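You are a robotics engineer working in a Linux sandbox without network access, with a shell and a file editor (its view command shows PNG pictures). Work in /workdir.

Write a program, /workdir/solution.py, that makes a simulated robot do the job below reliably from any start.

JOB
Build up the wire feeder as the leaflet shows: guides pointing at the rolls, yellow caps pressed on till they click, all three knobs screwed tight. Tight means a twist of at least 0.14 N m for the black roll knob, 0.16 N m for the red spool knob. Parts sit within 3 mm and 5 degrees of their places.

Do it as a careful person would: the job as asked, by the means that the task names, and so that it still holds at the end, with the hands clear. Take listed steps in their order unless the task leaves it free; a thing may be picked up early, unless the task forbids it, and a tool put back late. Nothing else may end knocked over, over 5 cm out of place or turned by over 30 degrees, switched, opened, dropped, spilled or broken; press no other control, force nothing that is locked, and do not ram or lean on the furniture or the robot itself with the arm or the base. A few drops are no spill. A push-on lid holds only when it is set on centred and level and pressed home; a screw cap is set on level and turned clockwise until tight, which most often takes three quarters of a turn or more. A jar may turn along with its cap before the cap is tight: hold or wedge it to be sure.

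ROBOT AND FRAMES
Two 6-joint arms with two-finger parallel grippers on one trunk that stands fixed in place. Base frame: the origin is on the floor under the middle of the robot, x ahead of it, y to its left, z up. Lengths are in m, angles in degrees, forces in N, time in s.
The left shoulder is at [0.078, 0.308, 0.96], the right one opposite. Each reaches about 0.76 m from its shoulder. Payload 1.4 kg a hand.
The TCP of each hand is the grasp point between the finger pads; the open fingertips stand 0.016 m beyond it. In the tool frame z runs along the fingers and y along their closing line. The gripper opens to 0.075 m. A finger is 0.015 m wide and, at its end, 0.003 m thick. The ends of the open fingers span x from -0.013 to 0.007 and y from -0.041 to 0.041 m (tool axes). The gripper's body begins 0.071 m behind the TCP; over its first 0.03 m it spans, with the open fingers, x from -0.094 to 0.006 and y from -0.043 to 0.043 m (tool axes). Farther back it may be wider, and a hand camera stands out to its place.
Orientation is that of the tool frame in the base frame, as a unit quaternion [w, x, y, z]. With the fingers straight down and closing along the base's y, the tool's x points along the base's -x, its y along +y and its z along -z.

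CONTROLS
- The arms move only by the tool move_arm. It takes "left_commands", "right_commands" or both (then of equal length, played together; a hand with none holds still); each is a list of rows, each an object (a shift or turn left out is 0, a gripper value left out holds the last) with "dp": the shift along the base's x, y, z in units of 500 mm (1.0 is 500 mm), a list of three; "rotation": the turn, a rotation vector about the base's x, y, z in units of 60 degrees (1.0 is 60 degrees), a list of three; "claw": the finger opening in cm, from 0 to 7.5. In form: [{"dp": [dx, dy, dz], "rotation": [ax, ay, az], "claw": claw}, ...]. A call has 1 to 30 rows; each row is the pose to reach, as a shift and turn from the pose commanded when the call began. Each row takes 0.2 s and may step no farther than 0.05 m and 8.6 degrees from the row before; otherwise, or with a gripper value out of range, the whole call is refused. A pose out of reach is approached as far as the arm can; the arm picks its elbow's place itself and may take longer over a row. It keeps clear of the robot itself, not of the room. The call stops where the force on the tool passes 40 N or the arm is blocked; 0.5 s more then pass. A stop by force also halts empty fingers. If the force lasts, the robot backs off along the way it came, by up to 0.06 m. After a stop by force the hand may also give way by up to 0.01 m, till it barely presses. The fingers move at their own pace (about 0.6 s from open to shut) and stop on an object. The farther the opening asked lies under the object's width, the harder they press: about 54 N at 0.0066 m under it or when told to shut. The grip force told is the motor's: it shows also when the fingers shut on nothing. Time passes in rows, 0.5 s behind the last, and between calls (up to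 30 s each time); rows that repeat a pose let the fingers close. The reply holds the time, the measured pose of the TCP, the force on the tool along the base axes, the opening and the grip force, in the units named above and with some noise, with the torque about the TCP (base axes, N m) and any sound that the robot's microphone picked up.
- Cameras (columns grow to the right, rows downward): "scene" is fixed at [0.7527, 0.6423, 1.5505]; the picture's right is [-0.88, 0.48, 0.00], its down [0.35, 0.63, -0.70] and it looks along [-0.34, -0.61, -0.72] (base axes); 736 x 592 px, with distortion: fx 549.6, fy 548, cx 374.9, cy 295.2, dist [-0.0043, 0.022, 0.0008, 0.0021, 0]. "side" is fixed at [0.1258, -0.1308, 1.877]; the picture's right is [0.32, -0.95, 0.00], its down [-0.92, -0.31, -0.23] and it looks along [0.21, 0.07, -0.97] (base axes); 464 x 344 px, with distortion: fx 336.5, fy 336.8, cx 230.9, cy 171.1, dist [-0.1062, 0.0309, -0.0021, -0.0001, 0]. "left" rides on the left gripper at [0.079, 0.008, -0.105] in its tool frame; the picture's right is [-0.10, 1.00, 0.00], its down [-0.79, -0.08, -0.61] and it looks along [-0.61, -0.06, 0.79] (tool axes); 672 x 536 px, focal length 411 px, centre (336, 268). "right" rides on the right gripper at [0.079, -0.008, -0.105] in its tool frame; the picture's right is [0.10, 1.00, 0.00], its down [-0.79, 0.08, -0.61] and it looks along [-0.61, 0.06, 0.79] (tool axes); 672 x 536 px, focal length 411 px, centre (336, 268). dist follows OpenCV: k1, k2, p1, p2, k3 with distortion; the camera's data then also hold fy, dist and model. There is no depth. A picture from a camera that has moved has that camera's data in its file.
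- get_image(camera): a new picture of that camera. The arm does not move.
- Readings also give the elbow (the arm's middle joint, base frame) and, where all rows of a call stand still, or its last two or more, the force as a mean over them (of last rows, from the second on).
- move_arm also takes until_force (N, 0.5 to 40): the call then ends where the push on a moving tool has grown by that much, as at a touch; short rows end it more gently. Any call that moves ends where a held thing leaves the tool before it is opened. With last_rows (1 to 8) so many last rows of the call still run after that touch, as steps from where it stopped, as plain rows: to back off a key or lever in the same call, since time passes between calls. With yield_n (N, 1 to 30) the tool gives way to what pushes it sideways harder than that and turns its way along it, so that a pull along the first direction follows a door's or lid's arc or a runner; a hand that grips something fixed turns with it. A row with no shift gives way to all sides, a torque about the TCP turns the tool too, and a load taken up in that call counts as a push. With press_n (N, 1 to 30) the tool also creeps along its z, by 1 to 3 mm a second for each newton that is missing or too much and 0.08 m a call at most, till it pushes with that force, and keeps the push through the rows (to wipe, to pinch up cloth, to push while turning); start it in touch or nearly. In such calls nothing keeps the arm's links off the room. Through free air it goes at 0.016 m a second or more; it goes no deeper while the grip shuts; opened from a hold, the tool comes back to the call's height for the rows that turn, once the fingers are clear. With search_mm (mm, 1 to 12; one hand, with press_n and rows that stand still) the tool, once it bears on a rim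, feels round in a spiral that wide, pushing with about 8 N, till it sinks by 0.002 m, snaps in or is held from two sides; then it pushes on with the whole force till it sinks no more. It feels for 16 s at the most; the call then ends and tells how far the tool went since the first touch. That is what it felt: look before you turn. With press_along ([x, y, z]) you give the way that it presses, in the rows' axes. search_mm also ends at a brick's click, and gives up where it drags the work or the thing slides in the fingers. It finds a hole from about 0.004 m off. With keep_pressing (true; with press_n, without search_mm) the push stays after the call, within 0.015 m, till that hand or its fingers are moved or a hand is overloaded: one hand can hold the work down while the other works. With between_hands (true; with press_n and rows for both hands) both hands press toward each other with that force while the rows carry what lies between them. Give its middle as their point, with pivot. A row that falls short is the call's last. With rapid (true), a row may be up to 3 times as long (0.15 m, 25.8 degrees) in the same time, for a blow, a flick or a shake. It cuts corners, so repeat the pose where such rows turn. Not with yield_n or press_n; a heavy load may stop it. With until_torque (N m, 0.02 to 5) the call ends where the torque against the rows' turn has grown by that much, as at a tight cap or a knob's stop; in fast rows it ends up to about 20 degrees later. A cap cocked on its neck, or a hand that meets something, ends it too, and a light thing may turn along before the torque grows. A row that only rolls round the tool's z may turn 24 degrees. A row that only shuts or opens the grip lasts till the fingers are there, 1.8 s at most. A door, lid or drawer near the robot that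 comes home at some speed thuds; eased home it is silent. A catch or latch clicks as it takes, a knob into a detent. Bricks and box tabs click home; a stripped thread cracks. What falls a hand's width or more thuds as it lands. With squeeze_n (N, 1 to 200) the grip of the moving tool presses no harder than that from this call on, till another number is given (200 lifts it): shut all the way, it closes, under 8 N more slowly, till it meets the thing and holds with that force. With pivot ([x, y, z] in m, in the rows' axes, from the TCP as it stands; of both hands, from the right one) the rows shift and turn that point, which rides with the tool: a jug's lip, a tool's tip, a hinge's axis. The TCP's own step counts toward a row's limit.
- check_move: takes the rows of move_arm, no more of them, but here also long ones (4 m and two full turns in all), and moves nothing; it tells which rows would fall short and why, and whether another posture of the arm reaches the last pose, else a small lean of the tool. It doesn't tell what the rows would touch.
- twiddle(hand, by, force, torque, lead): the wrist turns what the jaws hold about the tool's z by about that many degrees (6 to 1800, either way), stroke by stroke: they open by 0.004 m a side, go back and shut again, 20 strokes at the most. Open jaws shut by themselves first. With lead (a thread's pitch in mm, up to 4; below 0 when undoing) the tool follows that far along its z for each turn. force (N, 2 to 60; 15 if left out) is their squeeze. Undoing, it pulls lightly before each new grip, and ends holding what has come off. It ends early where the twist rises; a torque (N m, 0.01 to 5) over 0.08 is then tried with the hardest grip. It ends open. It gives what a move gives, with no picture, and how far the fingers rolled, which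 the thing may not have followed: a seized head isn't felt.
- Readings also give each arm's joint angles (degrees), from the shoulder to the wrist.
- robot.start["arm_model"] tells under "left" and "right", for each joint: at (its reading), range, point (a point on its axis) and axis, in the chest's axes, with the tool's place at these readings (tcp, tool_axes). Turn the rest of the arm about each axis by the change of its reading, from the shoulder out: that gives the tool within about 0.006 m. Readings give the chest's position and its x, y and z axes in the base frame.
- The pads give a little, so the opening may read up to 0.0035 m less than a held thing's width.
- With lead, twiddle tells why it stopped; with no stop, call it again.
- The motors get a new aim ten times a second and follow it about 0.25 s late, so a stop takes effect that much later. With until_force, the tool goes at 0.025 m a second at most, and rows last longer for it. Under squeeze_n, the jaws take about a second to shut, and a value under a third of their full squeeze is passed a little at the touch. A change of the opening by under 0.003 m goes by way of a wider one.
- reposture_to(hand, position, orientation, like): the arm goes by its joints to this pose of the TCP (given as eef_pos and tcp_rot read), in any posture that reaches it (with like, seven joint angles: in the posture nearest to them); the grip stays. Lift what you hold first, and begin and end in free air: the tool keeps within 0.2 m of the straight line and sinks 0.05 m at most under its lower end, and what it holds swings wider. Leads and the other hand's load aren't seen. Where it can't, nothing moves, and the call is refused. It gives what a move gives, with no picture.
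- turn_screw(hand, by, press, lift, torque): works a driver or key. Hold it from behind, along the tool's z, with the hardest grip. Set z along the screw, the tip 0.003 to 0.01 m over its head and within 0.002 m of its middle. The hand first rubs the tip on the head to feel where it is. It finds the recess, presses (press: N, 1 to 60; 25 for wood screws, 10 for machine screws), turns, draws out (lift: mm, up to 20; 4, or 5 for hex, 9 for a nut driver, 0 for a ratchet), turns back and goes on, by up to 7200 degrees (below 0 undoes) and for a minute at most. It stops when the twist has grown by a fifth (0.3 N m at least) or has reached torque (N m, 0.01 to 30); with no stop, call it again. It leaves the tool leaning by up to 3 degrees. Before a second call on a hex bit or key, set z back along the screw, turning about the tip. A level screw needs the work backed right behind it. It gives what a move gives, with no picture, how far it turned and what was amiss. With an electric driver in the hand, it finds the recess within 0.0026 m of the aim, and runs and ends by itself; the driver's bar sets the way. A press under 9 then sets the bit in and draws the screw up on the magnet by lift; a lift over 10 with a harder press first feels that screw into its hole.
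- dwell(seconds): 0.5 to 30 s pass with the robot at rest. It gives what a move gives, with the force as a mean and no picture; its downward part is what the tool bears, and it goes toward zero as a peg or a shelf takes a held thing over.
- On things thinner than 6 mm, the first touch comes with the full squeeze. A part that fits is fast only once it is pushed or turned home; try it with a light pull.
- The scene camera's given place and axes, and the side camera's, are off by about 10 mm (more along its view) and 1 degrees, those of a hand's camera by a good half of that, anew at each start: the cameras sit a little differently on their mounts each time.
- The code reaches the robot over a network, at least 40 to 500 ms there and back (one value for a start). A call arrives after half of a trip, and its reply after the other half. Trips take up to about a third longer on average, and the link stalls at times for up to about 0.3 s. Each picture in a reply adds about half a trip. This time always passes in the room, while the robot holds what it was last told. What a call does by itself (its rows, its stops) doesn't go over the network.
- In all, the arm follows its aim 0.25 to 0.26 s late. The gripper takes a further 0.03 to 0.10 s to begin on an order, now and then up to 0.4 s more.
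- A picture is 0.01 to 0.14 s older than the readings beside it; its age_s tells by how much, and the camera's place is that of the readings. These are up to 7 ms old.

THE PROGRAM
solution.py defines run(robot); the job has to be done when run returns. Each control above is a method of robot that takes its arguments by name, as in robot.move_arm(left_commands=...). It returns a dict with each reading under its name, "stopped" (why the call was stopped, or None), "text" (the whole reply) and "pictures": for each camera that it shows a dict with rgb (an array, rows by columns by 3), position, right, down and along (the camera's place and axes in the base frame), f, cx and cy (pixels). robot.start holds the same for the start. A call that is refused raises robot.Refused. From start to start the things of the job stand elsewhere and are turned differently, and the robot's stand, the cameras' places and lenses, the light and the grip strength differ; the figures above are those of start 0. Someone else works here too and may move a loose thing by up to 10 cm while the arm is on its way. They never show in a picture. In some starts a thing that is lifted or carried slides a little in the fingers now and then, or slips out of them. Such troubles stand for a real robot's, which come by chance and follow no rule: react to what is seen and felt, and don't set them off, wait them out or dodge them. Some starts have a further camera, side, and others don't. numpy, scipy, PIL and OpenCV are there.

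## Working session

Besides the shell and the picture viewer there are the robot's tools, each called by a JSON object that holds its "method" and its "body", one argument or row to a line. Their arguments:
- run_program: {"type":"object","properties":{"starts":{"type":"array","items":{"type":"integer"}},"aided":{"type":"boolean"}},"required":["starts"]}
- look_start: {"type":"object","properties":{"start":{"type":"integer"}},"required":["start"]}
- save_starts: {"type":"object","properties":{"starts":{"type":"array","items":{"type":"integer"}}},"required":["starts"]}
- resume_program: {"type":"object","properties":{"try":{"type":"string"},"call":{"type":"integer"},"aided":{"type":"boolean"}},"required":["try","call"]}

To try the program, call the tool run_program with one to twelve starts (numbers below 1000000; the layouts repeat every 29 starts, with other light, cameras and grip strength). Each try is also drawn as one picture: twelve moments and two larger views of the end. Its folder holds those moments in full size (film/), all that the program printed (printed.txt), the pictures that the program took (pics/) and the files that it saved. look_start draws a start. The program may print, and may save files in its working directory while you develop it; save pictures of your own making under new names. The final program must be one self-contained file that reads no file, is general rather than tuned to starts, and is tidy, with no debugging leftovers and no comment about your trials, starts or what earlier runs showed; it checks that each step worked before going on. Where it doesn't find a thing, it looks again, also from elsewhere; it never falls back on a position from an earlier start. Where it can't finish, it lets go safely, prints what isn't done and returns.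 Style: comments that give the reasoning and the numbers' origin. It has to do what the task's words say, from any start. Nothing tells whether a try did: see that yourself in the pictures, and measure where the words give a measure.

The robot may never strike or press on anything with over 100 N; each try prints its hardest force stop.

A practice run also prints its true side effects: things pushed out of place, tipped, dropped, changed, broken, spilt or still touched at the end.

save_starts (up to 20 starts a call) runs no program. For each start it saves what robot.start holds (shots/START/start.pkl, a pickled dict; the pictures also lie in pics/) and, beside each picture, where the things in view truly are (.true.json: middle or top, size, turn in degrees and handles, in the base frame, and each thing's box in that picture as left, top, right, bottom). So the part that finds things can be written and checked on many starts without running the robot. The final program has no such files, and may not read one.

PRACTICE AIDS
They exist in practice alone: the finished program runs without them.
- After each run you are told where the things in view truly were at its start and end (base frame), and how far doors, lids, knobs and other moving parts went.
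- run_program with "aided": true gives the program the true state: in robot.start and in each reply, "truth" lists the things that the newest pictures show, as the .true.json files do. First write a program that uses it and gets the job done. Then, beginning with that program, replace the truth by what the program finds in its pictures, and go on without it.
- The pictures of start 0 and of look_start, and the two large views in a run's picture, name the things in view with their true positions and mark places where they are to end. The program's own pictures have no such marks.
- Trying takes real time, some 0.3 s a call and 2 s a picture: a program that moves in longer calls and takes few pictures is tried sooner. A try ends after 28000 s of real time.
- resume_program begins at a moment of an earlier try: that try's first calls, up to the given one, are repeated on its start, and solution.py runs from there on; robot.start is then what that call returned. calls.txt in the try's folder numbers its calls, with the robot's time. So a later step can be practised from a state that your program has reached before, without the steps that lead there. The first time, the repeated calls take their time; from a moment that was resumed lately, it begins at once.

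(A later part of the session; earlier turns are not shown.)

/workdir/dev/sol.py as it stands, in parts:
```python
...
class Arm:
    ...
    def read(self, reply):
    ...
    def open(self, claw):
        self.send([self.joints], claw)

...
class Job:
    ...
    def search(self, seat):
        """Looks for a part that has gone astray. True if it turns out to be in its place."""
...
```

View /workdir/v/p.png

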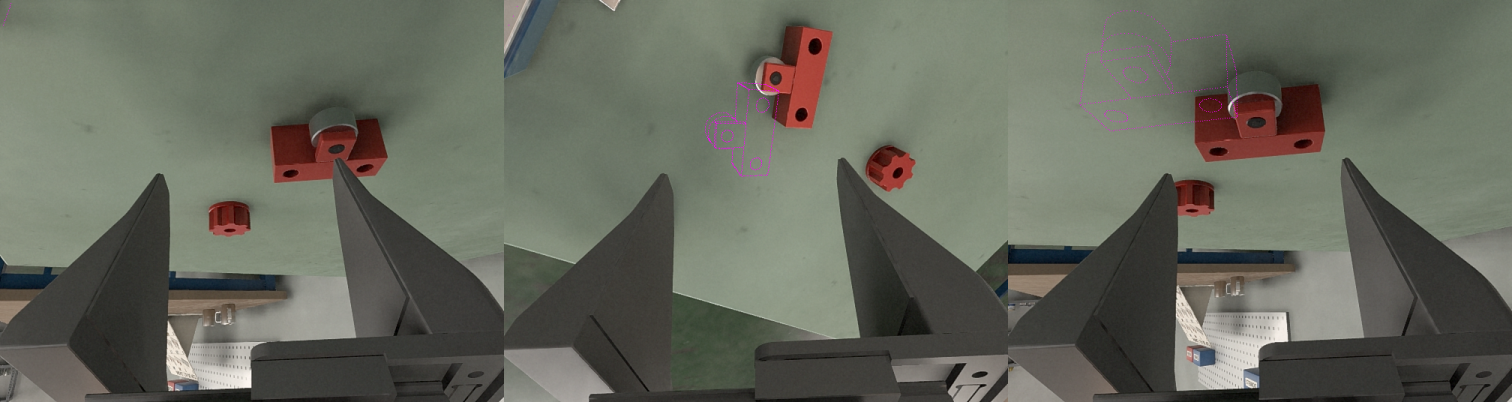

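```bash
cd /workdir/runs; sed -n '405,456p' 025_start1001/out.txt | cut -c1-190; for d in 025_*; do awk -v d=$d '/ move /{m=$0;n=0} / peck /{n++; if(n==12)print d,NR,substr(m,1,80)}' $d/out.txt; done
```

```text
1659s c826 p103 over [-2.9 -0.5 -3.2 0.3 -0.5 -0.4] F [7.2 -1.9 -2.4] tz 0.02 lead [-0.3 -2.9 0.3 -2.0 0.7 -0.5] true z66 y120 t1
1664s c828 p103 peck [-1.5 -0.6 -6.8 0.9 -0.4 0.3] F [-2.7 0.7 -1.7] tz 0.01 lead [0.0 0.8 -0.6 -0.3 -0.1 -0.0] true z40 y121 t1 [0.0 0.0]
1668s c829 p103 slide [-0.3 0.0 -0.1 0.2 -0.1 0.5] F [0.1 -0.5 2.3] tz 0.04 lead [0.1 0.6 0.8 -2.1 -0.9 -0.1] true z3 y121 t0
1674s c833 p104 align 0.53 342 [0.3 -0.1 0.9]
1674s c833 p104 on seat blue wire spool 0.89 556 [0.4 -0.5 -0.9 -0.1 -0.2 90.1]
1674s c833 p104 done blue wire spool ([0.521, 0.108, 0.807], 121.0, 0)
1674s c833 p104 move red spool knob right 2.96 H 40 35.00 [537.4 -305.6 749.6] [521.1 107.6 828.6]
1694s c840 p105 close 0 0.79 [1.4 0.3 0.8 0.0 0.1 -0.1]
1694s c840 p105 settle [1.7 -3.0 -1.4 0.1 0.4 0.6] True
1696s c841 p105 settle [1.1 -0.3 -0.9 -1.0 0.3 0.6] True
1699s c842 p105 settle [1.8 -1.6 -0.5 0.1 0.7 0.0] False
1700s c843 p105 shut 32.10 35.00 [1.5 -1.3 -0.3 0.1 0.6 -0.2]
1712s c849 p106 held 0.77 [0.1 0.0 -2.1 -0.0 -0.7 0.4]
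1712s c849 p106 align 0.92 47 [-2.0 -0.9 -1.8]
1712s c849 p106 over [-3.0 1.0 -4.3 0.3 -0.5 0.2] F [5.7 5.0 -0.2] tz 0.01 lead [-0.4 -2.1 0.3 -1.0 0.9 -0.6] true z63 y-165 t1
1715s c850 p106 peck [-2.0 1.6 1.4 0.3 -0.4 -0.1] F [-5.4 -4.7 4.5] tz -0.02 lead [-0.1 2.8 -0.1 -0.3 -0.1 0.1] true z61 y-166 t0 [0.0 0.0]
1717s c851 p106 peck [-1.7 2.7 2.1 0.2 -0.7 0.3] F [-1.7 -1.0 3.6] tz 0.00 lead [0.0 2.7 -0.1 -0.1 0.0 -0.0] true z61 y-165 t1 [-2.9 1.4]
1717s c852 p107 held 0.76 [-0.0 0.0 0.1 -0.0 -0.1 -0.0]
1717s c852 p107 align 0.94 43 [-0.9 -1.6 -0.8]
1717s c852 p107 rim 2.20 [-1.3 -2.7 2.2]
1720s c853 p107 peck [0.9 -1.2 -0.1 0.0 0.3 -0.9] F [-2.7 -1.7 2.6] tz -0.02 lead [0.0 2.6 -0.4 0.5 0.1 0.0] true z61 y-166 t1 [0.0 0.0]
1722s c854 p107 !! move_arm stopped in row 10 (right hand): the force on the tool passed its limit at 40 N (the readings are from after th None 
1723s c855 p107 peck [-0.4 -1.2 0.7 0.2 0.3 0.1] F [-0.6 -2.2 -0.2] tz 0.00 lead [0.0 0.0 0.0 -0.0 -0.0 -0.1] true z61 y-166 t1 [0.2 -0.4]
1726s c856 p107 peck [0.7 -0.4 0.0 0.0 0.0 0.0] F [-2.4 -2.6 4.4] tz 0.00 lead [0.0 2.4 -0.0 0.2 0.1 0.1] true z61 y-166 t0 [-0.1 0.0]
1728s c857 p107 peck [0.2 -0.7 0.3 0.1 0.0 0.0] F [-2.8 -2.5 3.4] tz 0.00 lead [0.0 2.4 0.1 0.1 -0.0 -0.0] true z61 y-166 t1 [-0.4 -0.8]
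1731s c858 p107 peck [-1.1 0.7 -0.4 0.3 -0.2 0.2] F [-3.8 -2.0 4.2] tz -0.04 lead [-0.0 2.6 -0.3 0.1 0.1 0.0] true z61 y-166 t0 [-0.5 -0.1]
1733s c859 p107 !! move_arm stopped in row 10 (right hand): the force on the tool passed its limit at 40 N (the readings are from after th None 
1734s c860 p107 peck [-0.1 -0.6 0.5 0.1 0.1 -0.2] F [-2.0 -1.2 -0.4] tz -0.01 lead [0.0 0.0 0.0 -0.0 0.0 -0.0] true z61 y-166 t0 [1.0 0.7]
1737s c861 p107 peck [-0.1 0.5 -0.2 0.1 -0.2 0.2] F [-0.6 -0.4 4.5] tz 0.00 lead [-0.0 2.4 -0.1 0.3 0.0 0.0] true z61 y-166 t0 [-1.1 -0.2]
1739s c863 p108 held 0.77 [-0.1 0.0 0.3 -0.3 -0.1 -0.1]
1739s c863 p108 align 0.91 47 [-1.3 -1.8 -1.7]
1739s c863 p108 over [-0.8 -1.0 -1.1 -0.1 0.2 -0.2] F [-8.0 -6.6 -2.1] tz 0.01 lead [0.3 1.4 -1.0 0.5 -0.5 0.7] true z67 y-166 t1
1741s c864 p108 peck [-1.8 0.4 1.9 0.5 0.0 0.3] F [-4.0 -3.1 4.2] tz 0.04 lead [-0.0 2.7 0.1 -0.5 0.0 -0.1] true z61 y-165 t1 [0.0 0.0]
1744s c865 p108 peck [-1.5 4.1 2.2 0.3 -0.6 0.5] F [1.5 0.5 5.5] tz 0.02 lead [-0.1 2.9 -0.3 0.1 -0.0 0.0] true z61 y-165 t1 [-2.9 1.4]
1744s c866 p109 held 0.78 [0.2 -0.1 -0.0 0.1 -0.1 0.0]
1744s c866 p109 align 0.95 44 [-0.4 -1.8 -1.1]
1744s c866 p109 rim 2.14 [-0.4 -0.8 2.1]
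1747s c867 p109 peck [-0.9 -2.0 -0.1 0.4 0.4 -1.0] F [-2.3 -1.8 3.7] tz 0.01 lead [0.1 2.6 -0.3 0.0 0.1 -0.0] true z61 y-166 t1 [0.0 0.0]
1749s c868 p109 peck [-1.3 0.2 -0.3 0.4 -0.1 0.4] F [-3.4 -2.5 3.2] tz -0.03 lead [0.0 2.5 -0.1 -0.1 -0.1 0.0] true z61 y-165 t1 [-0.1 -0.5]
1752s c869 p109 peck [-0.2 -0.5 0.2 0.3 -0.2 -0.0] F [-2.6 -2.4 3.4] tz -0.01 lead [0.1 2.3 0.2 -0.0 -0.1 -0.0] true z61 y-165 t1 [-0.8 -0.6]
1754s c870 p109 peck [-0.8 0.9 -0.6 0.3 -0.3 0.2] F [-3.4 -3.3 4.8] tz -0.02 lead [-0.0 2.6 -0.3 -0.1 0.1 0.0] true z61 y-165 t0 [0.4 1.2]
1757s c871 p109 peck [-0.4 -2.5 -0.1 0.2 0.5 -0.6] F [-7.5 -6.0 1.9] tz -0.01 lead [0.0 2.4 -0.1 0.4 0.1 0.0] true z61 y-166 t1 [-0.2 -2.7]
1760s c872 p109 peck [-1.9 -1.3 -0.1 0.4 0.0 0.3] F [-0.7 -1.0 3.6] tz -0.02 lead [0.0 2.6 -0.4 0.4 0.0 -0.0] true z61 y-166 t1 [-1.3 -1.8]
1762s c873 p109 peck [2.9 0.5 -3.2 -0.5 -0.4 0.3] F [-2.5 -2.8 2.3] tz 0.02 lead [-0.0 2.0 -0.0 0.7 -0.1 0.0] true z57 y-165 t0 [0.4 0.5]
1763s c874 p109 pressed [1.8 0.8 10.1 -0.4 -0.5 0.2] F [3.7 1.8 10.8] tz 0.02 lead [-0.0 3.6 2.0 3.4 -0.6 0.1] true z57 y-165 t0
1767s c875 p109 first turn [1.9 0.3 10.3 -0.3 -0.2 -53.5] F [-4.5 -5.9 2.0] tz 0.11 lead [0.5 2.7 -1.1 2.3 -1.3 -2.1] true z57 y141 t0
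1772s c879 p110 align 0.43 73 [-2.3 -0.3 -3.1]
1772s c879 p110 on seat red spool knob 0.79 335 [-1.2 1.9 12.4 -0.7 0.0 5.6]
1772s c879 p110 turning left 21 20
1790s c887 p111 align 0.65 56 [0.2 -0.1 -0.4]
1790s c887 p111 settle [-0.1 -0.0 0.0 0.3 0.5 -0.3] True
1794s c888 p111 settle [-0.3 -0.3 -0.2 0.2 0.3 -0.3] False
025_start10 356 1511s c732 p89 move red pressure arm left 2.79 H 30 58.00 [606.6 115.3 744.1] [5
025_start1001 442 1674s c833 p104 move red spool knob right 2.96 H 40 35.00 [537.4 -305.6 749.6] [
025_start1012 254 964s c496 p70 move black roll knob left 2.96 H 40 26.00 [505.9 334.5 749.6] [421
025_start53 374 1573s c779 p85 move red pressure arm right 1.79 H 20 58.00 [394.2 74.9 750.6] [5
025_start53 518 2026s c982 p117 move red spool knob right 4.47 H 50 35.00 [729.0 -368.8 749.4] [
025_start97 367 1585s c755 p90 move red pressure arm left 3.41 H 35 58.00 [641.8 144.2 750.5] [5
```

```bash
cd /workdir/runs; for d in 02[235]_*; do awk -v d=$d '/ move /{m=$0;n=0;a="";r=""} / align /{if(n<3)a=$5" "$6" "$7" "$8" "$9} / rim /{if(r=="")r=$5} / peck /{n++} / pressed /{if(m~/spool knob/||n>5){split(m,x," ");print d,x[5],x[8],x[11],"n="n,"align",a,"rim",r,"end",$5,$6,$7}}' $d/out.txt; done
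```

```text
022_start16 red right 30 n=4 align 0.92 64 [-0.3 0.4 0.1] rim 0.31 end [-1.2 0.9 8.1
022_start18 red right 30 n=21 align 0.98 53 [-2.5 -1.4 -1.0] rim 2.78 end [1.4 0.1 11.0
022_start19 black right 20 n=14 align 0.95 375 [-0.7 0.2 -1.0] rim -1.97 end [-0.8 0.9 9.2
022_start19 red left 15 n=3 align 0.97 81 [0.0 -0.5 0.5] rim 1.91 end [-1.4 -0.1 10.6
022_start21 black left 30 n=14 align 0.92 288 [0.1 0.4 -1.1] rim -2.11 end [-1.6 -1.8 8.7
022_start21 red right 25 n=3 align 0.98 58 [-1.5 -2.5 -0.2] rim 1.93 end [1.6 0.0 10.6
022_start24 red right 50 n=21 align 0.94 32 [0.8 -0.3 -1.3] rim 1.90 end [0.8 -0.1 7.3
022_start25 red right 40 n=26 align 0.94 58 [0.4 -2.0 -0.8] rim 1.68 end [0.6 -0.9 10.2
022_start26 black left 40 n=7 align 0.89 215 [-0.4 0.2 0.5] rim 0.97 end [-1.3 1.0 8.0
022_start26 red right 40 n=14 align 0.89 58 [-0.3 -2.2 -0.9] rim 1.93 end [-1.5 1.1 9.0
022_start30 red right 25 n=14 align 0.99 60 [-2.0 -0.9 -0.8] rim -1.96 end [-0.7 1.1 9.8
022_start32 black left 40 n=14 align 0.87 281 [0.5 1.3 -1.6] rim -2.05 end [-2.7 0.6 8.0
022_start32 red right 40 n=3 align 0.96 60 [0.3 -1.5 -0.6] rim 1.89 end [1.1 0.1 10.9
022_start34 red right 35 n=1 align 0.94 59 [0.3 0.5 0.9] rim  end [-1.2 -1.7 7.9
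022_start39 red left 0 n=3 align 0.97 89 [0.7 -0.7 0.5] rim 1.87 end [-0.7 -1.0 10.8
022_start42 red right 35 n=4 align 0.94 60 [-2.1 -1.1 -1.5] rim 1.54 end [2.0 1.0 10.3
023_start116 red right 35 n=14 align 0.92 56 [-0.0 -1.1 -0.8] rim -1.56 end [-1.5 0.5 8.7
023_start35 red left 5 n=3 align 0.98 72 [0.3 0.7 0.6] rim 1.78 end [-1.1 -0.3 10.4
023_start36 red right 30 n=14 align 0.94 53 [-0.9 -1.4 -1.0] rim -1.47 end [0.4 -0.5 10.2
023_start37 red left 15 n=1 align 0.98 76 [-0.9 -0.7 -0.8] rim  end [-0.5 0.0 8.1
023_start38 red right 40 n=4 align 0.87 67 [0.5 -1.9 -1.7] rim 0.36 end [-0.5 -0.7 8.7
023_start40 red left 5 n=4 align 1.00 82 [-0.2 -0.0 -0.1] rim 1.59 end [-1.0 -0.1 10.4
023_start41 red right 35 n=3 align 0.98 55 [-0.6 0.2 0.5] rim 1.00 end [-0.3 1.5 9.3
023_start43 red left 25 n=4 align 0.99 60 [-0.9 -0.9 0.1] rim 1.57 end [-0.1 -1.2 9.7
023_start44 red right 40 n=4 align 0.97 55 [0.3 -0.7 1.3] rim 0.27 end [-0.3 3.7 8.6
023_start53 red right 35 n=4 align 0.92 64 [0.7 0.0 1.1] rim 1.10 end [-0.2 0.2 9.3
023_start63 red right 35 n=5 align 0.94 66 [0.1 0.7 0.5] rim 1.15 end [0.6 -0.3 9.3
023_start68 red left 40 n=3 align 0.95 47 [-1.1 -0.6 -0.1] rim 1.32 end [1.4 -0.4 10.0
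025_start10 red left 0 n=3 align 0.97 90 [0.8 0.5 0.8] rim 2.09 end [-0.0 -1.0 11.0
025_start1001 red right 40 n=18 align 0.94 43 [-0.9 -1.6 -0.8] rim 2.20 end [1.8 0.8 10.1
025_start1002 red right 30 n=1 align 0.91 46 [-0.2 -0.3 0.8] rim  end [-0.2 0.9 7.3
025_start1003 red right 30 n=4 align 0.92 71 [0.3 -1.0 0.2] rim 1.60 end [-0.8 0.8 10.0
025_start1012 black left 40 n=25 align 0.88 212 [0.4 -0.1 -0.0] rim -2.14 end [-1.1 -1.7 8.7
025_start1012 red right 45 n=4 align 0.85 73 [0.6 0.6 0.8] rim 1.36 end [-0.8 1.1 9.5
025_start1013 red left 35 n=3 align 0.97 92 [-0.3 -0.8 0.7] rim 1.12 end [-0.2 1.3 9.3
025_start37 red left 15 n=3 align 0.97 74 [-0.2 -0.5 0.6] rim 1.67 end [-0.1 -0.8 9.5
025_start40 red left 5 n=3 align 0.99 77 [-0.0 0.1 0.6] rim 1.61 end [-1.2 0.3 9.8
025_start44 red right 40 n=4 align 0.94 62 [-0.3 -0.2 0.4] rim 0.73 end [-1.5 -0.5 8.4
025_start53 red right 50 n=12 align 0.90 48 [-0.5 -2.3 -1.7] rim -1.23 end [-1.6 0.7 7.9
025_start82 red right 50 n=3 align 0.84 34 [0.3 -0.2 -1.7] rim 2.04 end [1.5 2.8 10.1
025_start97 red left 5 n=4 align 0.99 86 [-0.4 -0.9 -0.2] rim 2.25 end [-1.1 -0.9 10.9
```

```bash
cd /workdir/runs; sed -n '232,285p' 025_start1012/out.txt | sed -E 's/ F \[.*true/ true/' | cut -c1-130
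```

```text
1016s c515 p73 align 0.92 205 [-0.0 0.7 0.5]
1016s c515 p73 over [-3.7 -0.9 -1.9 0.5 -0.1 0.2] true z38 y-60 t1
1018s c517 p74 held 0.96 [-0.1 -0.1 0.0 -0.1 0.1 0.1]
1018s c517 p74 align 0.88 212 [0.4 -0.1 -0.0]
1018s c517 p74 over [-0.5 -0.7 -0.7 0.4 -0.1 0.2] true z39 y-61 t1
1020s c518 p74 peck [-0.1 -0.1 -0.3 0.7 -0.4 0.2] true z30 y-60 t1 [0.0 0.0]
1023s c519 p74 peck [-1.8 1.0 -2.4 1.2 -0.3 0.5] true z28 y-60 t0 [2.4 2.2]
1025s c520 p74 peck [-1.8 0.8 -2.4 1.1 -0.3 0.2] true z28 y-60 t0 [2.4 2.2]
1028s c521 p74 peck [-1.7 0.1 -2.4 1.1 -0.3 0.2] true z28 y-60 t0 [2.4 2.2]
1028s c522 p75 held 0.85 [-0.2 -0.1 0.1 -0.5 -0.9 0.0]
1028s c522 p75 align 0.94 152 [-0.1 -0.3 0.2]
1028s c522 p75 rim -2.14 [2.0 -2.2 -2.1]
1031s c523 p75 peck [-4.8 -1.1 -0.4 0.2 0.1 -0.1] true z28 y-60 t0 [0.0 0.0]
1033s c524 p75 peck [-4.5 -1.4 -0.5 0.1 0.1 0.0] true z28 y-60 t0 [0.1 0.3]
1036s c525 p75 peck [1.3 -0.8 3.4 -1.3 0.0 0.1] true z31 y-60 t1 [-0.6 0.3]
1039s c526 p75 peck [0.8 -0.6 3.2 -1.1 -0.2 0.1] true z31 y-59 t1 [-0.8 0.7]
1041s c527 p75 peck [0.7 -0.2 2.9 -1.1 -0.2 0.0] true z31 y-59 t1 [-0.1 -0.5]
1044s c528 p75 peck [0.7 -1.0 3.1 -1.1 0.2 -0.2] true z31 y-60 t1 [-1.1 -0.3]
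1046s c529 p75 peck [1.8 -1.5 2.7 -1.4 -0.0 0.0] true z31 y-60 t1 [1.0 -1.9]
1049s c531 p76 held 0.95 [0.2 0.0 -0.0 -0.0 0.5 0.0]
1049s c531 p76 align 0.90 212 [-0.7 -0.1 -0.5]
1049s c531 p76 over [-1.0 -0.9 -2.0 0.6 -0.1 0.0] true z38 y-61 t1
1052s c532 p76 peck [-2.1 -0.4 -2.8 1.3 -0.2 0.2] true z28 y-61 t0 [0.0 0.0]
1054s c533 p76 peck [-2.3 0.1 -2.9 1.3 -0.3 0.3] true z28 y-60 t0 [2.4 2.2]
1057s c534 p76 peck [-2.2 -0.5 -2.8 1.3 -0.2 0.4] true z28 y-60 t0 [2.4 2.2]
1059s c535 p76 peck [-2.2 -0.6 -2.8 1.2 -0.4 0.6] true z28 y-59 t0 [2.4 2.2]
1059s c536 p77 held 0.88 [-0.0 -0.2 0.1 -0.5 -0.9 -0.0]
1059s c536 p77 align 0.91 146 [0.8 -0.1 0.7]
1059s c536 p77 rim -2.08 [0.6 -0.6 -2.1]
1062s c537 p77 peck [-2.2 -0.5 -0.4 -0.1 0.1 -0.1] true z28 y-59 t0 [0.0 0.0]
1065s c538 p77 peck [-0.9 -0.9 1.9 -0.4 0.2 -0.0] true z30 y-59 t1 [0.2 -0.2]
1067s c539 p77 peck [2.1 -0.5 3.2 -1.1 0.0 0.1] true z31 y-59 t1 [0.7 -0.5]
1070s c540 p77 peck [-2.3 -0.6 -0.0 -0.0 0.1 0.1] true z28 y-59 t0 [-1.0 1.0]
1073s c541 p77 peck [-2.0 -0.7 0.2 -0.1 0.2 -0.1] true z28 y-59 t0 [-1.9 1.8]
1075s c542 p77 peck [-2.0 -0.5 0.3 -0.1 0.2 0.0] true z28 y-59 t0 [-2.3 1.6]
1078s c543 p77 peck [-2.0 -1.1 -0.1 -0.1 0.1 -0.0] true z28 y-59 t0 [3.9 -2.2]
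1080s c545 p78 held 0.86 [-0.3 0.0 0.1 -0.0 -0.1 0.1]
1080s c545 p78 align 0.88 215 [-0.9 0.1 -0.6]
1080s c545 p78 over [-1.7 -0.4 -2.5 0.3 -0.5 0.1] true z37 y-61 t1
1083s c546 p78 peck [-2.6 -1.1 -2.6 0.9 -0.2 0.2] true z28 y-61 t0 [0.0 0.0]
1086s c547 p78 peck [-1.4 2.3 0.1 0.4 -1.0 0.6] true z31 y-60 t1 [2.4 2.2]
1086s c548 p79 held 0.87 [0.7 0.0 -0.2 -0.3 -0.7 -0.2]
1086s c548 p79 align 0.93 170 [0.4 -0.6 1.0]
1086s c548 p79 rim 1.00 [-1.5 0.3 1.0]
1088s c549 p79 peck [0.5 -0.1 -2.7 -0.2 0.1 -0.6] true z28 y-61 t0 [0.0 0.0]
1089s c550 p79 pressed [-1.1 -1.7 8.7 -0.0 0.1 0.0] true z28 y-61 t0
1092s c551 p79 first turn [-1.2 -1.0 8.8 0.4 0.2 -43.7] true z28 y-105 t0
1096s c555 p80 align 0.82 280 [1.4 1.9 -0.8]
1096s c555 p80 on seat black roll knob 0.92 138 [-0.2 -0.2 8.4 -0.0 0.1 1.6]
1096s c555 p80 turning right 29 10
1119s c564 p81 align 0.89 711 [0.3 -0.1 0.3]
1119s c564 p81 settle [2.1 -1.6 -0.4 -0.1 0.1 0.3] True
1121s c565 p81 settle [-0.0 -0.9 0.0 -0.3 -0.6 0.3] True
1124s c566 p81 settle [0.9 0.1 -0.1 0.0 -0.2 0.2] False
```

```bash
cd /workdir; cat src/p3_models.py
```

```text
# ------------------------------------------------------- the feeder and its parts
# Sizes are in mm, measured by fitting these shapes to close-up pictures.
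# Plate frame: origin in the middle of its top, x along the wire from the spool
# to the outlet, y from the pinion towards the pressure arms.
# Part frames: origin at the foot of the part, on the axis on which it is fitted.

DOWN = (0, 0, -1)
PLATE_HEIGHT = 42 * MM
SOCKETS = ((-23, -11.15), (55, -11.15), (133, -11.15))
SHAFT = (55, -44.5)
STUDS = ((19, -26.7), (91, -26.7))
ARM_SEATS = ((19, 22.3), (91, 22.3))
LONG_PINS = tuple((x - 20, y) for x, y in ARM_SEATS)
SPINDLE = (-108, 21.4)


def plate_shape():
    s = Shape(1.5).box(-170, 170, -80, 80, -42, -0.5, edges=False)
    s.box(-193, 193, -12, 12, -42, -35, edges=False)       # the two lugs that bolt it down
    s.loop(rect(-168, 168, -78, 78, 0), spacing=4)
    for x, y in itertools.product((-160, 160), (-70, 70)):
        s.loop(ring(3.3, 0.3, x, y, 16))
    for x, y in SOCKETS:
        s.box(x - 10.1, x + 10.1, y - 10.1, y + 10.1, 0, 7, creases=False)
    s.box(SHAFT[0] - 3.75, SHAFT[0] + 3.75, SHAFT[1] - 3.75, SHAFT[1] + 3.75, 0, 15.4)
    posts = [(19.8, 0, 3, *SPINDLE, 64), (7.9, 3, 46.5, *SPINDLE, 32), (4.7, 46.5, 60.3, *SPINDLE, 24)]
    for stud, (x, y) in zip(STUDS, ARM_SEATS):
        posts += [(3.9, 0, 30, *stud, 24), (3.9, 0, 33.3, x - 20, y, 24), (3.9, 0, 15.4, x + 20, y, 24)]
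    for post in posts:
        s.cylinder(*post, creases=False)
    return s.done()


def leaflet_shape(lean=30.8 * DEG):
    """An A3 sheet that leans back on its stand; origin in the middle of its lower edge."""
    y, z = 302.5 * np.sin(lean), 302.5 * np.cos(lean)
    s = Shape(6).solid(rect(-212, 212, 0, y + 2, 0), rect(-212, 212, y, y + 2, z), edges=False)
    outline = np.array([(-212, 0, 0), (212, 0, 0), (212, y, z), (-212, y, z)])
    return s.loop(outline, normal=(0, -np.cos(lean), np.sin(lean))).done()


def trunk_shape():
    """The beam that carries the arms, as large as check_move takes it, and their bases. In the base frame."""
    s = Shape()
    for y in range(-432, 432, 108):
        s.box(-60, 162, y, y + 108, 815, 895, edges=False)
    for x, y, _ in BASE.values():
        s.cylinder(50, 895, 1010, x / MM, y / MM, 12)
    return s.done()


def finger_shape(opening):
    """The two fingers in the tool frame, with the outline that the hand's camera sees."""
    outline = np.array([(6.7, 20.6, -43.2), (6.5, 7.6, -11.4), (6.3, 2.7, 16.4),
                        (5.4, 0.05, 16.4), (-6.8, -0.3, 13.9), (-44.3, 1.7, -28.2)])
    s, half = Shape(), opening / MM / 2
    for sign in (-1, 1):
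        points = (outline + (0, half, 0)) * (1, sign, 1)
        s.line(points if half > 20 else points[:4], normal=(1, 0, 0))
        sections = [rect(back, 6.5, *sorted((sign * half, sign * (half + thick))), z)
                    for back, thick, z in ((-82, 30, -71), (-30, 7.6, -11.4), (-6, 2.7, 16.4))]
        for low, high in zip(sections, sections[1:]):
            s.solid(low, high, edges=False)
    return s.done()


def guide_shape(*back):
    return Shape().box(-6.8, 6.8, -6.8, 6.8, 0.1, 31.8).nose(4.3, 1.1, 7, 19, 14).nose(*back, 14).done()


def arm_shape():
    s = Shape().box(-29, 29, -10, 10, 0, 24.4).box(-8, 8, -29.2, -10, 20.5, 24.4)
    s.cylinder(11, 9.1, 18.3, 0, -22).loop(ring(3.85, 24.8, 0, -22))
    return s.loop(ring(4.35, 24.4, -20, 0)).loop(ring(4.35, 24.4, 20, 0)).done()


def spool_shape():
    s = Shape(1.5).cylinder(50, 0, 3, n=96).cylinder(44, 3, 42, n=48).cylinder(50, 42, 45, n=96)
    s.loop(ring(28.85, 45, n=64)).loop(ring(11.2, 45)).loop(ring(8.25, 45))
    for k, y in itertools.product(range(3), (-1.2, 1.2)):
        s.line(np.array([(12, y, 45), (28, y, 45)]) @ rz(k * 120 * DEG).T, spacing=0.7)
    return s.done()


def gear_shape(teeth, hub, height, hole, detailed):
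    """Module 1. Teeth would trap a rough guess, so the first fit uses a plain disc."""
    r = teeth / 2
    s = Shape().cylinder(r + 0.3, 0, 7.9, edges=not detailed, creases=False)
    s.cylinder(hub, 8, height).loop(hole + (0, 0, height), spacing=0.5).loop(hole, normal=DOWN, spacing=0.5)
    if detailed:
        s.loop(toothed(teeth, r - 1.15, r + 1, 1.05, 0.45, 8), spacing=2)
    return s.done()


def star_knob_shape():
    s = Shape().cylinder(17.8, 0, 3).cylinder(16, 3, 19.7, edges=False)
    s.loop(ring(5.3, 19.8), spacing=0.5).loop(ring(5.3, 0), normal=DOWN)
    return s.loop(toothed(8, 14.1, 17.8, 3.7, 2, 19.8)).done()


class Kind:
    """A kind of part.

    colour and shade: its class of pixels, and for grey ones the range of its log brightness
    against the table's. period: the turn in degrees after which it looks the same (1: round).
    holds: (headings of the hand, width, lowest place for the fingertips, x, y).
    """

    def __init__(self, name, shape, colour, period, holds, shade=(-9, 9), detailed=None):
        self.name, self.shape, self.colour, self.period = name, shape, colour, period
        self.holds, self.shade, self.detailed = holds, shade, detailed
        self.height, self.radius = shape.corners[:, 2].max(), norm(shape.corners[:, :2]).max()
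        self.middle = np.array([0, 0, self.height / 2])


TABLE, GREY, GREEN, YELLOW, RED, BLUE = range(6)
ANY = range(0, 360, 15)
GUIDE_HOLDS = [((0, 180), 14, 15, 0, 0), ((90, 270), 14, 22, 0, 0)]
PINION_SIZES = 36, 9.9, 20, rect(-4.3, 4.3, -4.3, 4.3, 0)
GEAR_SIZES = 44, 10.8, 19.1, ring(4.3, 0)

PLATE, LEAFLET, TRUNK = plate_shape(), leaflet_shape(), trunk_shape()
INLET = Kind("white inlet guide", guide_shape(5.4, 5.4, -7, -14), GREY, 360, GUIDE_HOLDS, (0, 9))
MIDDLE = Kind("green middle guide", guide_shape(4.3, 1.1, -7, -19), GREEN, 180, GUIDE_HOLDS)
OUTLET = Kind("brass outlet guide", guide_shape(5.4, 5.4, -7, -14), YELLOW, 360, GUIDE_HOLDS)
PINION = Kind("brass pinion", gear_shape(*PINION_SIZES, False), YELLOW, 90, [(ANY, 20, 10, 0, 0)],
              detailed=gear_shape(*PINION_SIZES, True))
GEAR = Kind("grey drive gear", gear_shape(*GEAR_SIZES, False), GREY, 1, [(ANY, 22, 10, 0, 0)], (-0.8, 0.2),
            detailed=gear_shape(*GEAR_SIZES, True))
ROLL = Kind("steel feed roll", Shape().cylinder(15, 0, 12).loop(ring(11.3, 12)).done(), GREY, 1,
            [(ANY, 30, 2.5, 0, 0)], (-0.5, 9))
KNOB = Kind("black roll knob", Shape().cylinder(12.7, 0, 21.5).loop(ring(4.3, 0), normal=DOWN).done(), GREY, 1,
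            [(ANY, 26, 7, 0, 0)], (-9, -0.6))
LEVER = Kind("red pressure arm", arm_shape(), RED, 360,
             [((90, 270), 58, 11, 0, y) for y in (0, -5)] + [((0, 180), 20, 13, x, 0) for x in (-20, 20)])
CAP = Kind("yellow pivot cap", Shape().cylinder(7.9, 0, 13.8).solid(ring(7.9, 13.8), ring(6.1, 16.5), foot=False)
           .loop(ring(4.3, 0), normal=DOWN).done(), YELLOW, 1, [(ANY, 16, 3.5, 0, 0)])
# The spool is wider than the jaws: one finger takes its rim, the other the tube in its middle.
SPOOL = Kind("blue wire spool", spool_shape(), BLUE, 120,
             [((a + 90, a + 270), 61.2, 35, *(rz(a * DEG) @ (19.4, 0, 0))[:2]) for a in (0, 120, 240)])
STAR_KNOB = Kind("red spool knob", star_knob_shape(), RED, 45, [(ANY, 35, 7, 0, 0)])
GUIDES, KNOBS = (INLET, MIDDLE, OUTLET), (KNOB, STAR_KNOB)
WEIGHTS = {SPOOL: 2.2}      # N, from the sag of the arm; the other parts are too light to matter
HOLLOWS = {SPOOL: (-15,), STAR_KNOB: (4,), GEAR: (3,), ROLL: (0,)}      # where a fingertip dips in, beyond the axis
KINDS = INLET, MIDDLE, OUTLET, PINION, GEAR, ROLL, KNOB, LEVER, CAP, SPOOL, STAR_KNOB

# The leaflet's steps in their order. turn: the part's heading on the plate, which may differ by
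# any multiple of `any_turn`. Heights: the part's foot when home, the mouth at which it must be
# lined up, and the top of whatever it has to pass on the way there.
Seat = namedtuple("Seat", "kind xy turn any_turn foot mouth top")
SEATS = [Seat(INLET, SOCKETS[0], 0, 360, 0, 7, 7), Seat(MIDDLE, SOCKETS[1], 0, 180, 0, 7, 7),
         Seat(OUTLET, SOCKETS[2], 180, 360, 0, 7, 7), Seat(PINION, SHAFT, 0, 90, 0, 16, 16),
         *(Seat(GEAR, xy, 0, 15, 0, 31, 31) for xy in STUDS),
         *(Seat(ROLL, xy, 0, 15, 8, 19.5, 31) for xy in STUDS),
         *(Seat(KNOB, xy, 0, 15, 20, 31, 31) for xy in STUDS),
         *(Seat(LEVER, xy, 0, 360, 0, 34, 34) for xy in ARM_SEATS),
         *(Seat(CAP, xy, 0, 15, 25.5, 34, 34) for xy in LONG_PINS),
         Seat(SPOOL, SPINDLE, 0, 15, 3, 47, 60.3), Seat(STAR_KNOB, SPINDLE, 0, 15, 48, 60.3, 60.3)]
```

```bash
cd /workdir/dev; cat > t2.py <<'E'
import glob,re,numpy as np
np.set_printoptions(precision=1,suppress=True)
v=lambda s:np.array(re.search(r'\[(.*?)\]',s).group(1).split(),float)
for f in sorted(glob.glob('../runs/02[1235]_*/out.txt')):
    L=open(f).read().split('\n');pk=[];m=''
    for l in L:
        if ' move ' in l:m=' '.join(l.split()[4:11])
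        if ' over ' in l:pk=[]
        if ' peck ' in l:pk.append(l)
        if ' rim ' in l and len(pk)==4:
            print(f[8:-8],m[:34],'rim',l.split()[4],[(v(p)[[1,2]].tolist(),(re.search(r'true z(\S+)',p) or [0,0])[1]) for p in pk])
E
python t2.py
```

```text
021_start13 red spool knob right 2.15 H 35 rim 0.75 [([0.2, -2.6], '57'), ([-0.6, -2.8], '57'), ([-0.8, -0.2], '60'), ([3.0, 0.6], '61')]
021_start2 green middle guide left 2.57 H 30 rim -0.48 [([1.8, -0.9], '7'), ([1.4, -1.0], '6'), ([0.4, -6.2], '1'), ([3.6, -1.1], '6')]
021_start20 green middle guide left 3.98 H 35 rim -0.63 [([0.6, -1.2], '7'), ([0.5, -1.6], '7'), ([2.2, -0.7], '7'), ([2.4, -1.3], '7')]
021_start20 black roll knob left 2.74 H 35 rim -2.63 [([0.8, -3.4], '28'), ([0.8, -3.1], '28'), ([0.6, -3.3], '28'), ([0.7, -3.3], '28')]
021_start20 black roll knob left 2.74 H 35 rim -2.58 [([0.5, -2.9], '28'), ([-0.5, -2.9], '28'), ([-1.4, -2.6], '28'), ([-0.9, -2.9], '28')]
021_start20 red pressure arm right 3.16 H 35 rim 0.37 [([1.4, -0.6], '34'), ([3.2, -0.4], '33'), ([3.0, -0.2], '33'), ([2.4, -0.7], '33')]
021_start23 black roll knob right 0.75 H 15 rim -2.12 [([-0.1, -2.3], '28'), ([1.8, -0.6], '30'), ([0.9, -2.4], '28'), ([0.6, -2.3], '28')]
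021_start23 red spool knob right 2.61 H 35 rim -1.65 [([1.2, -1.8], '57'), ([2.6, -1.2], '57'), ([1.4, -1.4], '57'), ([1.4, -1.6], '57')]
021_start27 yellow pivot cap right 1.91 H 25 rim -6.85 [([1.9, -1.8], '32'), ([1.2, -1.5], '32'), ([1.4, -6.8], '27'), ([1.0, -6.6], '27')]
021_start28 brass outlet guide right 1.73 H 25 rim -0.29 [([0.4, -1.8], '7'), ([3.3, -1.7], '7'), ([1.5, -1.8], '7'), ([2.2, -1.5], '7')]
022_start16 black roll knob left 3.03 H 40 rim 0.72 [([0.7, -2.5], '28'), ([-0.6, -2.8], '28'), ([1.3, 0.1], '31'), ([4.7, 0.3], '31')]
022_start19 black roll knob right 0.89 H 20 rim -1.97 [([0.8, -2.9], '28'), ([0.7, -2.9], '28'), ([0.7, -3.0], '28'), ([0.6, -2.7], '28')]
022_start19 blue wire spool left 1.27 H 10 rim -7.05 [([0.4, -0.9], '46'), ([0.9, -7.3], '39'), ([0.7, -6.7], '40'), ([1.2, -6.8], '40')]
022_start21 white inlet guide left 1.86 H 15 rim 0.95 [([0.7, 1.0], '7'), ([-0.0, -5.7], '0'), ([2.9, 1.0], '7'), ([3.0, 1.2], '7')]
022_start21 black roll knob left 2.13 H 30 rim -2.11 [([0.1, -2.4], '28'), ([0.2, -2.4], '28'), ([1.0, -2.3], '28'), ([-0.9, -2.3], '28')]
022_start24 red spool knob right 4.42 H 50 rim -1.11 [([1.3, -1.5], '57'), ([1.7, -1.1], '57'), ([1.3, -1.1], '57'), ([2.3, -1.1], '57')]
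022_start25 white inlet guide right 1.49 H 20 rim -0.43 [([-0.6, -1.1], '7'), ([2.6, -1.0], '7'), ([2.0, -1.0], '7'), ([3.3, -0.8], '7')]
022_start25 red spool knob right 2.75 H 40 rim 1.68 [([-0.2, 1.5], '61'), ([0.3, -1.5], '57'), ([0.9, -1.6], '57'), ([2.9, 1.7], '61')]
022_start25 red spool knob right 2.75 H 40 rim 1.40 [([-1.0, 1.6], '61'), ([1.1, -1.6], '57'), ([0.9, -1.8], '57'), ([2.5, 1.4], '61')]
022_start26 black roll knob left 2.94 H 40 rim 0.97 [([0.3, -2.7], '28'), ([-0.3, -2.7], '28'), ([-0.6, -2.5], '28'), ([0.3, 0.5], '31')]
022_start26 red spool knob right 3.45 H 40 rim 1.93 [([0.6, 1.7], '61'), ([2.0, -1.3], '57'), ([1.6, -1.3], '57'), ([3.6, 1.8], '61')]
022_start30 red spool knob right 1.50 H 25 rim -1.96 [([0.1, -2.0], '57'), ([0.5, -2.0], '57'), ([1.5, -0.1], '59'), ([1.2, -2.1], '57')]
022_start32 white inlet guide right 0.31 H 10 rim -0.80 [([0.4, -0.7], '7'), ([0.8, -0.7], '7'), ([2.4, -0.7], '7'), ([4.3, -0.7], '7')]
022_start32 black roll knob left 2.97 H 40 rim -2.05 [([0.1, -2.9], '28'), ([0.3, -3.0], '28'), ([0.3, -3.0], '28'), ([1.1, -2.8], '28')]
022_start34 white inlet guide left 2.53 H 30 rim 0.46 [([1.5, -0.9], '7'), ([1.8, -0.7], '7'), ([-0.1, -4.0], '3'), ([1.8, -1.0], '7')]
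022_start39 green middle guide left 0.59 H 5 rim 1.02 [([0.6, -1.4], '6'), ([1.4, -1.4], '6'), ([2.8, -1.3], '7'), ([2.0, -1.4], '6')]
023_start116 black roll knob left 2.92 H 35 rim 0.92 [([-0.6, -3.1], '28'), ([-0.3, -2.5], '28'), ([-0.0, -2.3], '28'), ([1.1, 0.1], '31')]
023_start116 red spool knob right 2.51 H 35 rim -1.56 [([0.8, -1.8], '57'), ([0.5, -2.1], '57'), ([1.2, -1.4], '57'), ([0.6, -1.6], '57')]
023_start36 red spool knob right 2.12 H 30 rim -1.47 [([1.5, -1.9], '57'), ([0.7, -1.5], '57'), ([1.3, -1.5], '57'), ([0.6, -1.5], '57')]
023_start38 brass outlet guide right 1.06 H 0 rim -1.83 [([-1.3, -1.1], '7'), ([-0.5, -1.2], '7'), ([0.1, -1.1], '7'), ([-0.5, -1.1], '7')]
023_start44 blue wire spool left 2.56 H 25 rim -8.82 [([-1.1, -2.1], '45'), ([-0.1, -2.5], '45'), ([-1.1, -3.8], '43'), ([0.5, -9.0], '37')]
023_start53 blue wire spool left 3.09 H 35 rim -10.98 [([-0.5, -2.3], '44'), ([2.1, -0.5], '46'), ([1.0, -1.6], '45'), ([1.8, -9.1], '32')]
023_start53 blue wire spool left 3.09 H 35 rim 1.15 [([-1.2, -3.5], '43'), ([-0.2, -3.0], '43'), ([-0.7, -2.9], '44'), ([1.9, -0.7], '45')]
023_start63 white inlet guide left 2.55 H 30 rim 0.13 [([1.2, 0.5], '7'), ([2.1, 0.1], '7'), ([2.2, 0.3], '7'), ([2.1, 0.5], '7')]
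023_start63 red spool knob right 2.24 H 35 rim 1.15 [([-0.1, -2.5], '57'), ([1.3, -0.1], '59'), ([0.1, 0.3], '60'), ([4.3, 1.1], '61')]
023_start68 black roll knob left 0.18 H 0 rim 0.28 [([1.1, -3.2], '28'), ([0.5, -3.3], '28'), ([0.5, -3.3], '28'), ([3.2, -0.2], '31')]
025_start1012 black roll knob left 2.96 H 40 rim -2.14 [([-0.1, -0.3], '30'), ([1.0, -2.4], '28'), ([0.8, -2.4], '28'), ([0.1, -2.4], '28')]
025_start1012 black roll knob left 2.96 H 40 rim -2.08 [([-0.4, -2.8], '28'), ([0.1, -2.9], '28'), ([-0.5, -2.8], '28'), ([-0.6, -2.8], '28')]
025_start53 red spool knob right 4.47 H 50 rim -1.23 [([-0.0, -1.3], '57'), ([2.3, -1.2], '57'), ([1.8, -1.1], '57'), ([1.4, -1.2], '57')]
025_start97 green middle guide left 0.67 H 5 rim 0.19 [([-0.3, -1.2], '6'), ([1.3, -0.8], '6'), ([1.6, -0.7], '6'), ([1.7, -0.7], '6')]
```

```bash
cd /workdir/dev; cat > t2.py <<'E'
import glob,re,numpy as np,collections
np.set_printoptions(precision=1,suppress=True,linewidth=200)
v=lambda s:np.array(re.search(r'\[(.*?)\]',s).group(1).split(),float)
D=collections.defaultdict(list)
for f in sorted(glob.glob('../runs/02[1235]_*/out.txt')+glob.glob('../runs/019_*/out.txt')):
    L=open(f).read().split('\n');first=False;m=''
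    for l in L:
        if ' move ' in l:m=' '.join(l.split()[4:7])
        if ' over ' in l:first=True
        if ' peck ' in l:
            z=re.search(r'true z(\S+)',l);z=z and int(z[1])
            if first and 'knob' in m and z:D[m,'peck',z].append(v(l)[2])
        if ' rim ' in l:
            first=False
            if 'knob' in m and z:D[m,'rim',z].append(float(l.split()[4]))
for k in sorted(D):a=np.sort(D[k]);print(k,len(a),round(a.mean(),2),round(a.std(),2),a[:4],a[-4:])
E
python t2.py
```

```text
('black roll knob', 'peck', 28) 152 -2.87 0.46 [-4.7 -4.2 -4.  -4. ] [-2.1 -1.9 -1.5 -1.5]
('black roll knob', 'peck', 30) 6 -0.45 0.28 [-0.9 -0.6 -0.5 -0.4] [-0.5 -0.4 -0.3  0. ]
('black roll knob', 'peck', 31) 122 0.2 0.52 [-1.1 -1.1 -0.8 -0.7] [1.2 1.4 1.5 1.7]
('black roll knob', 'rim', 28) 8 -2.21 0.23 [-2.6 -2.6 -2.1 -2.1] [-2.1 -2.1 -2.  -2. ]
('black roll knob', 'rim', 31) 102 0.78 0.31 [-0.2 -0.   0.1  0.1] [1.3 1.3 1.3 1.3]
('red spool knob', 'peck', 57) 98 -2.18 0.78 [-4.  -3.9 -3.8 -3.7] [-1.  -1.  -1.  -0.7]
('red spool knob', 'peck', 59) 2 -0.1 0.0 [-0.1 -0.1] [-0.1 -0.1]
('red spool knob', 'peck', 60) 6 0.32 0.62 [-0.3 -0.2 -0.2  0.3] [-0.2  0.3  1.1  1.2]
('red spool knob', 'peck', 61) 76 1.36 0.7 [-0.   0.1  0.1  0.1] [2.7 2.7 2.8 3. ]
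('red spool knob', 'rim', 57) 7 -1.53 0.27 [-2.  -1.8 -1.6 -1.6] [-1.6 -1.5 -1.2 -1.1]
('red spool knob', 'rim', 60) 3 1.24 0.71 [0.2 1.7 1.8] [0.2 1.7 1.8]
('red spool knob', 'rim', 61) 56 1.55 0.57 [0.1 0.3 0.3 0.4] [2.4 2.6 2.8 2.8]
```

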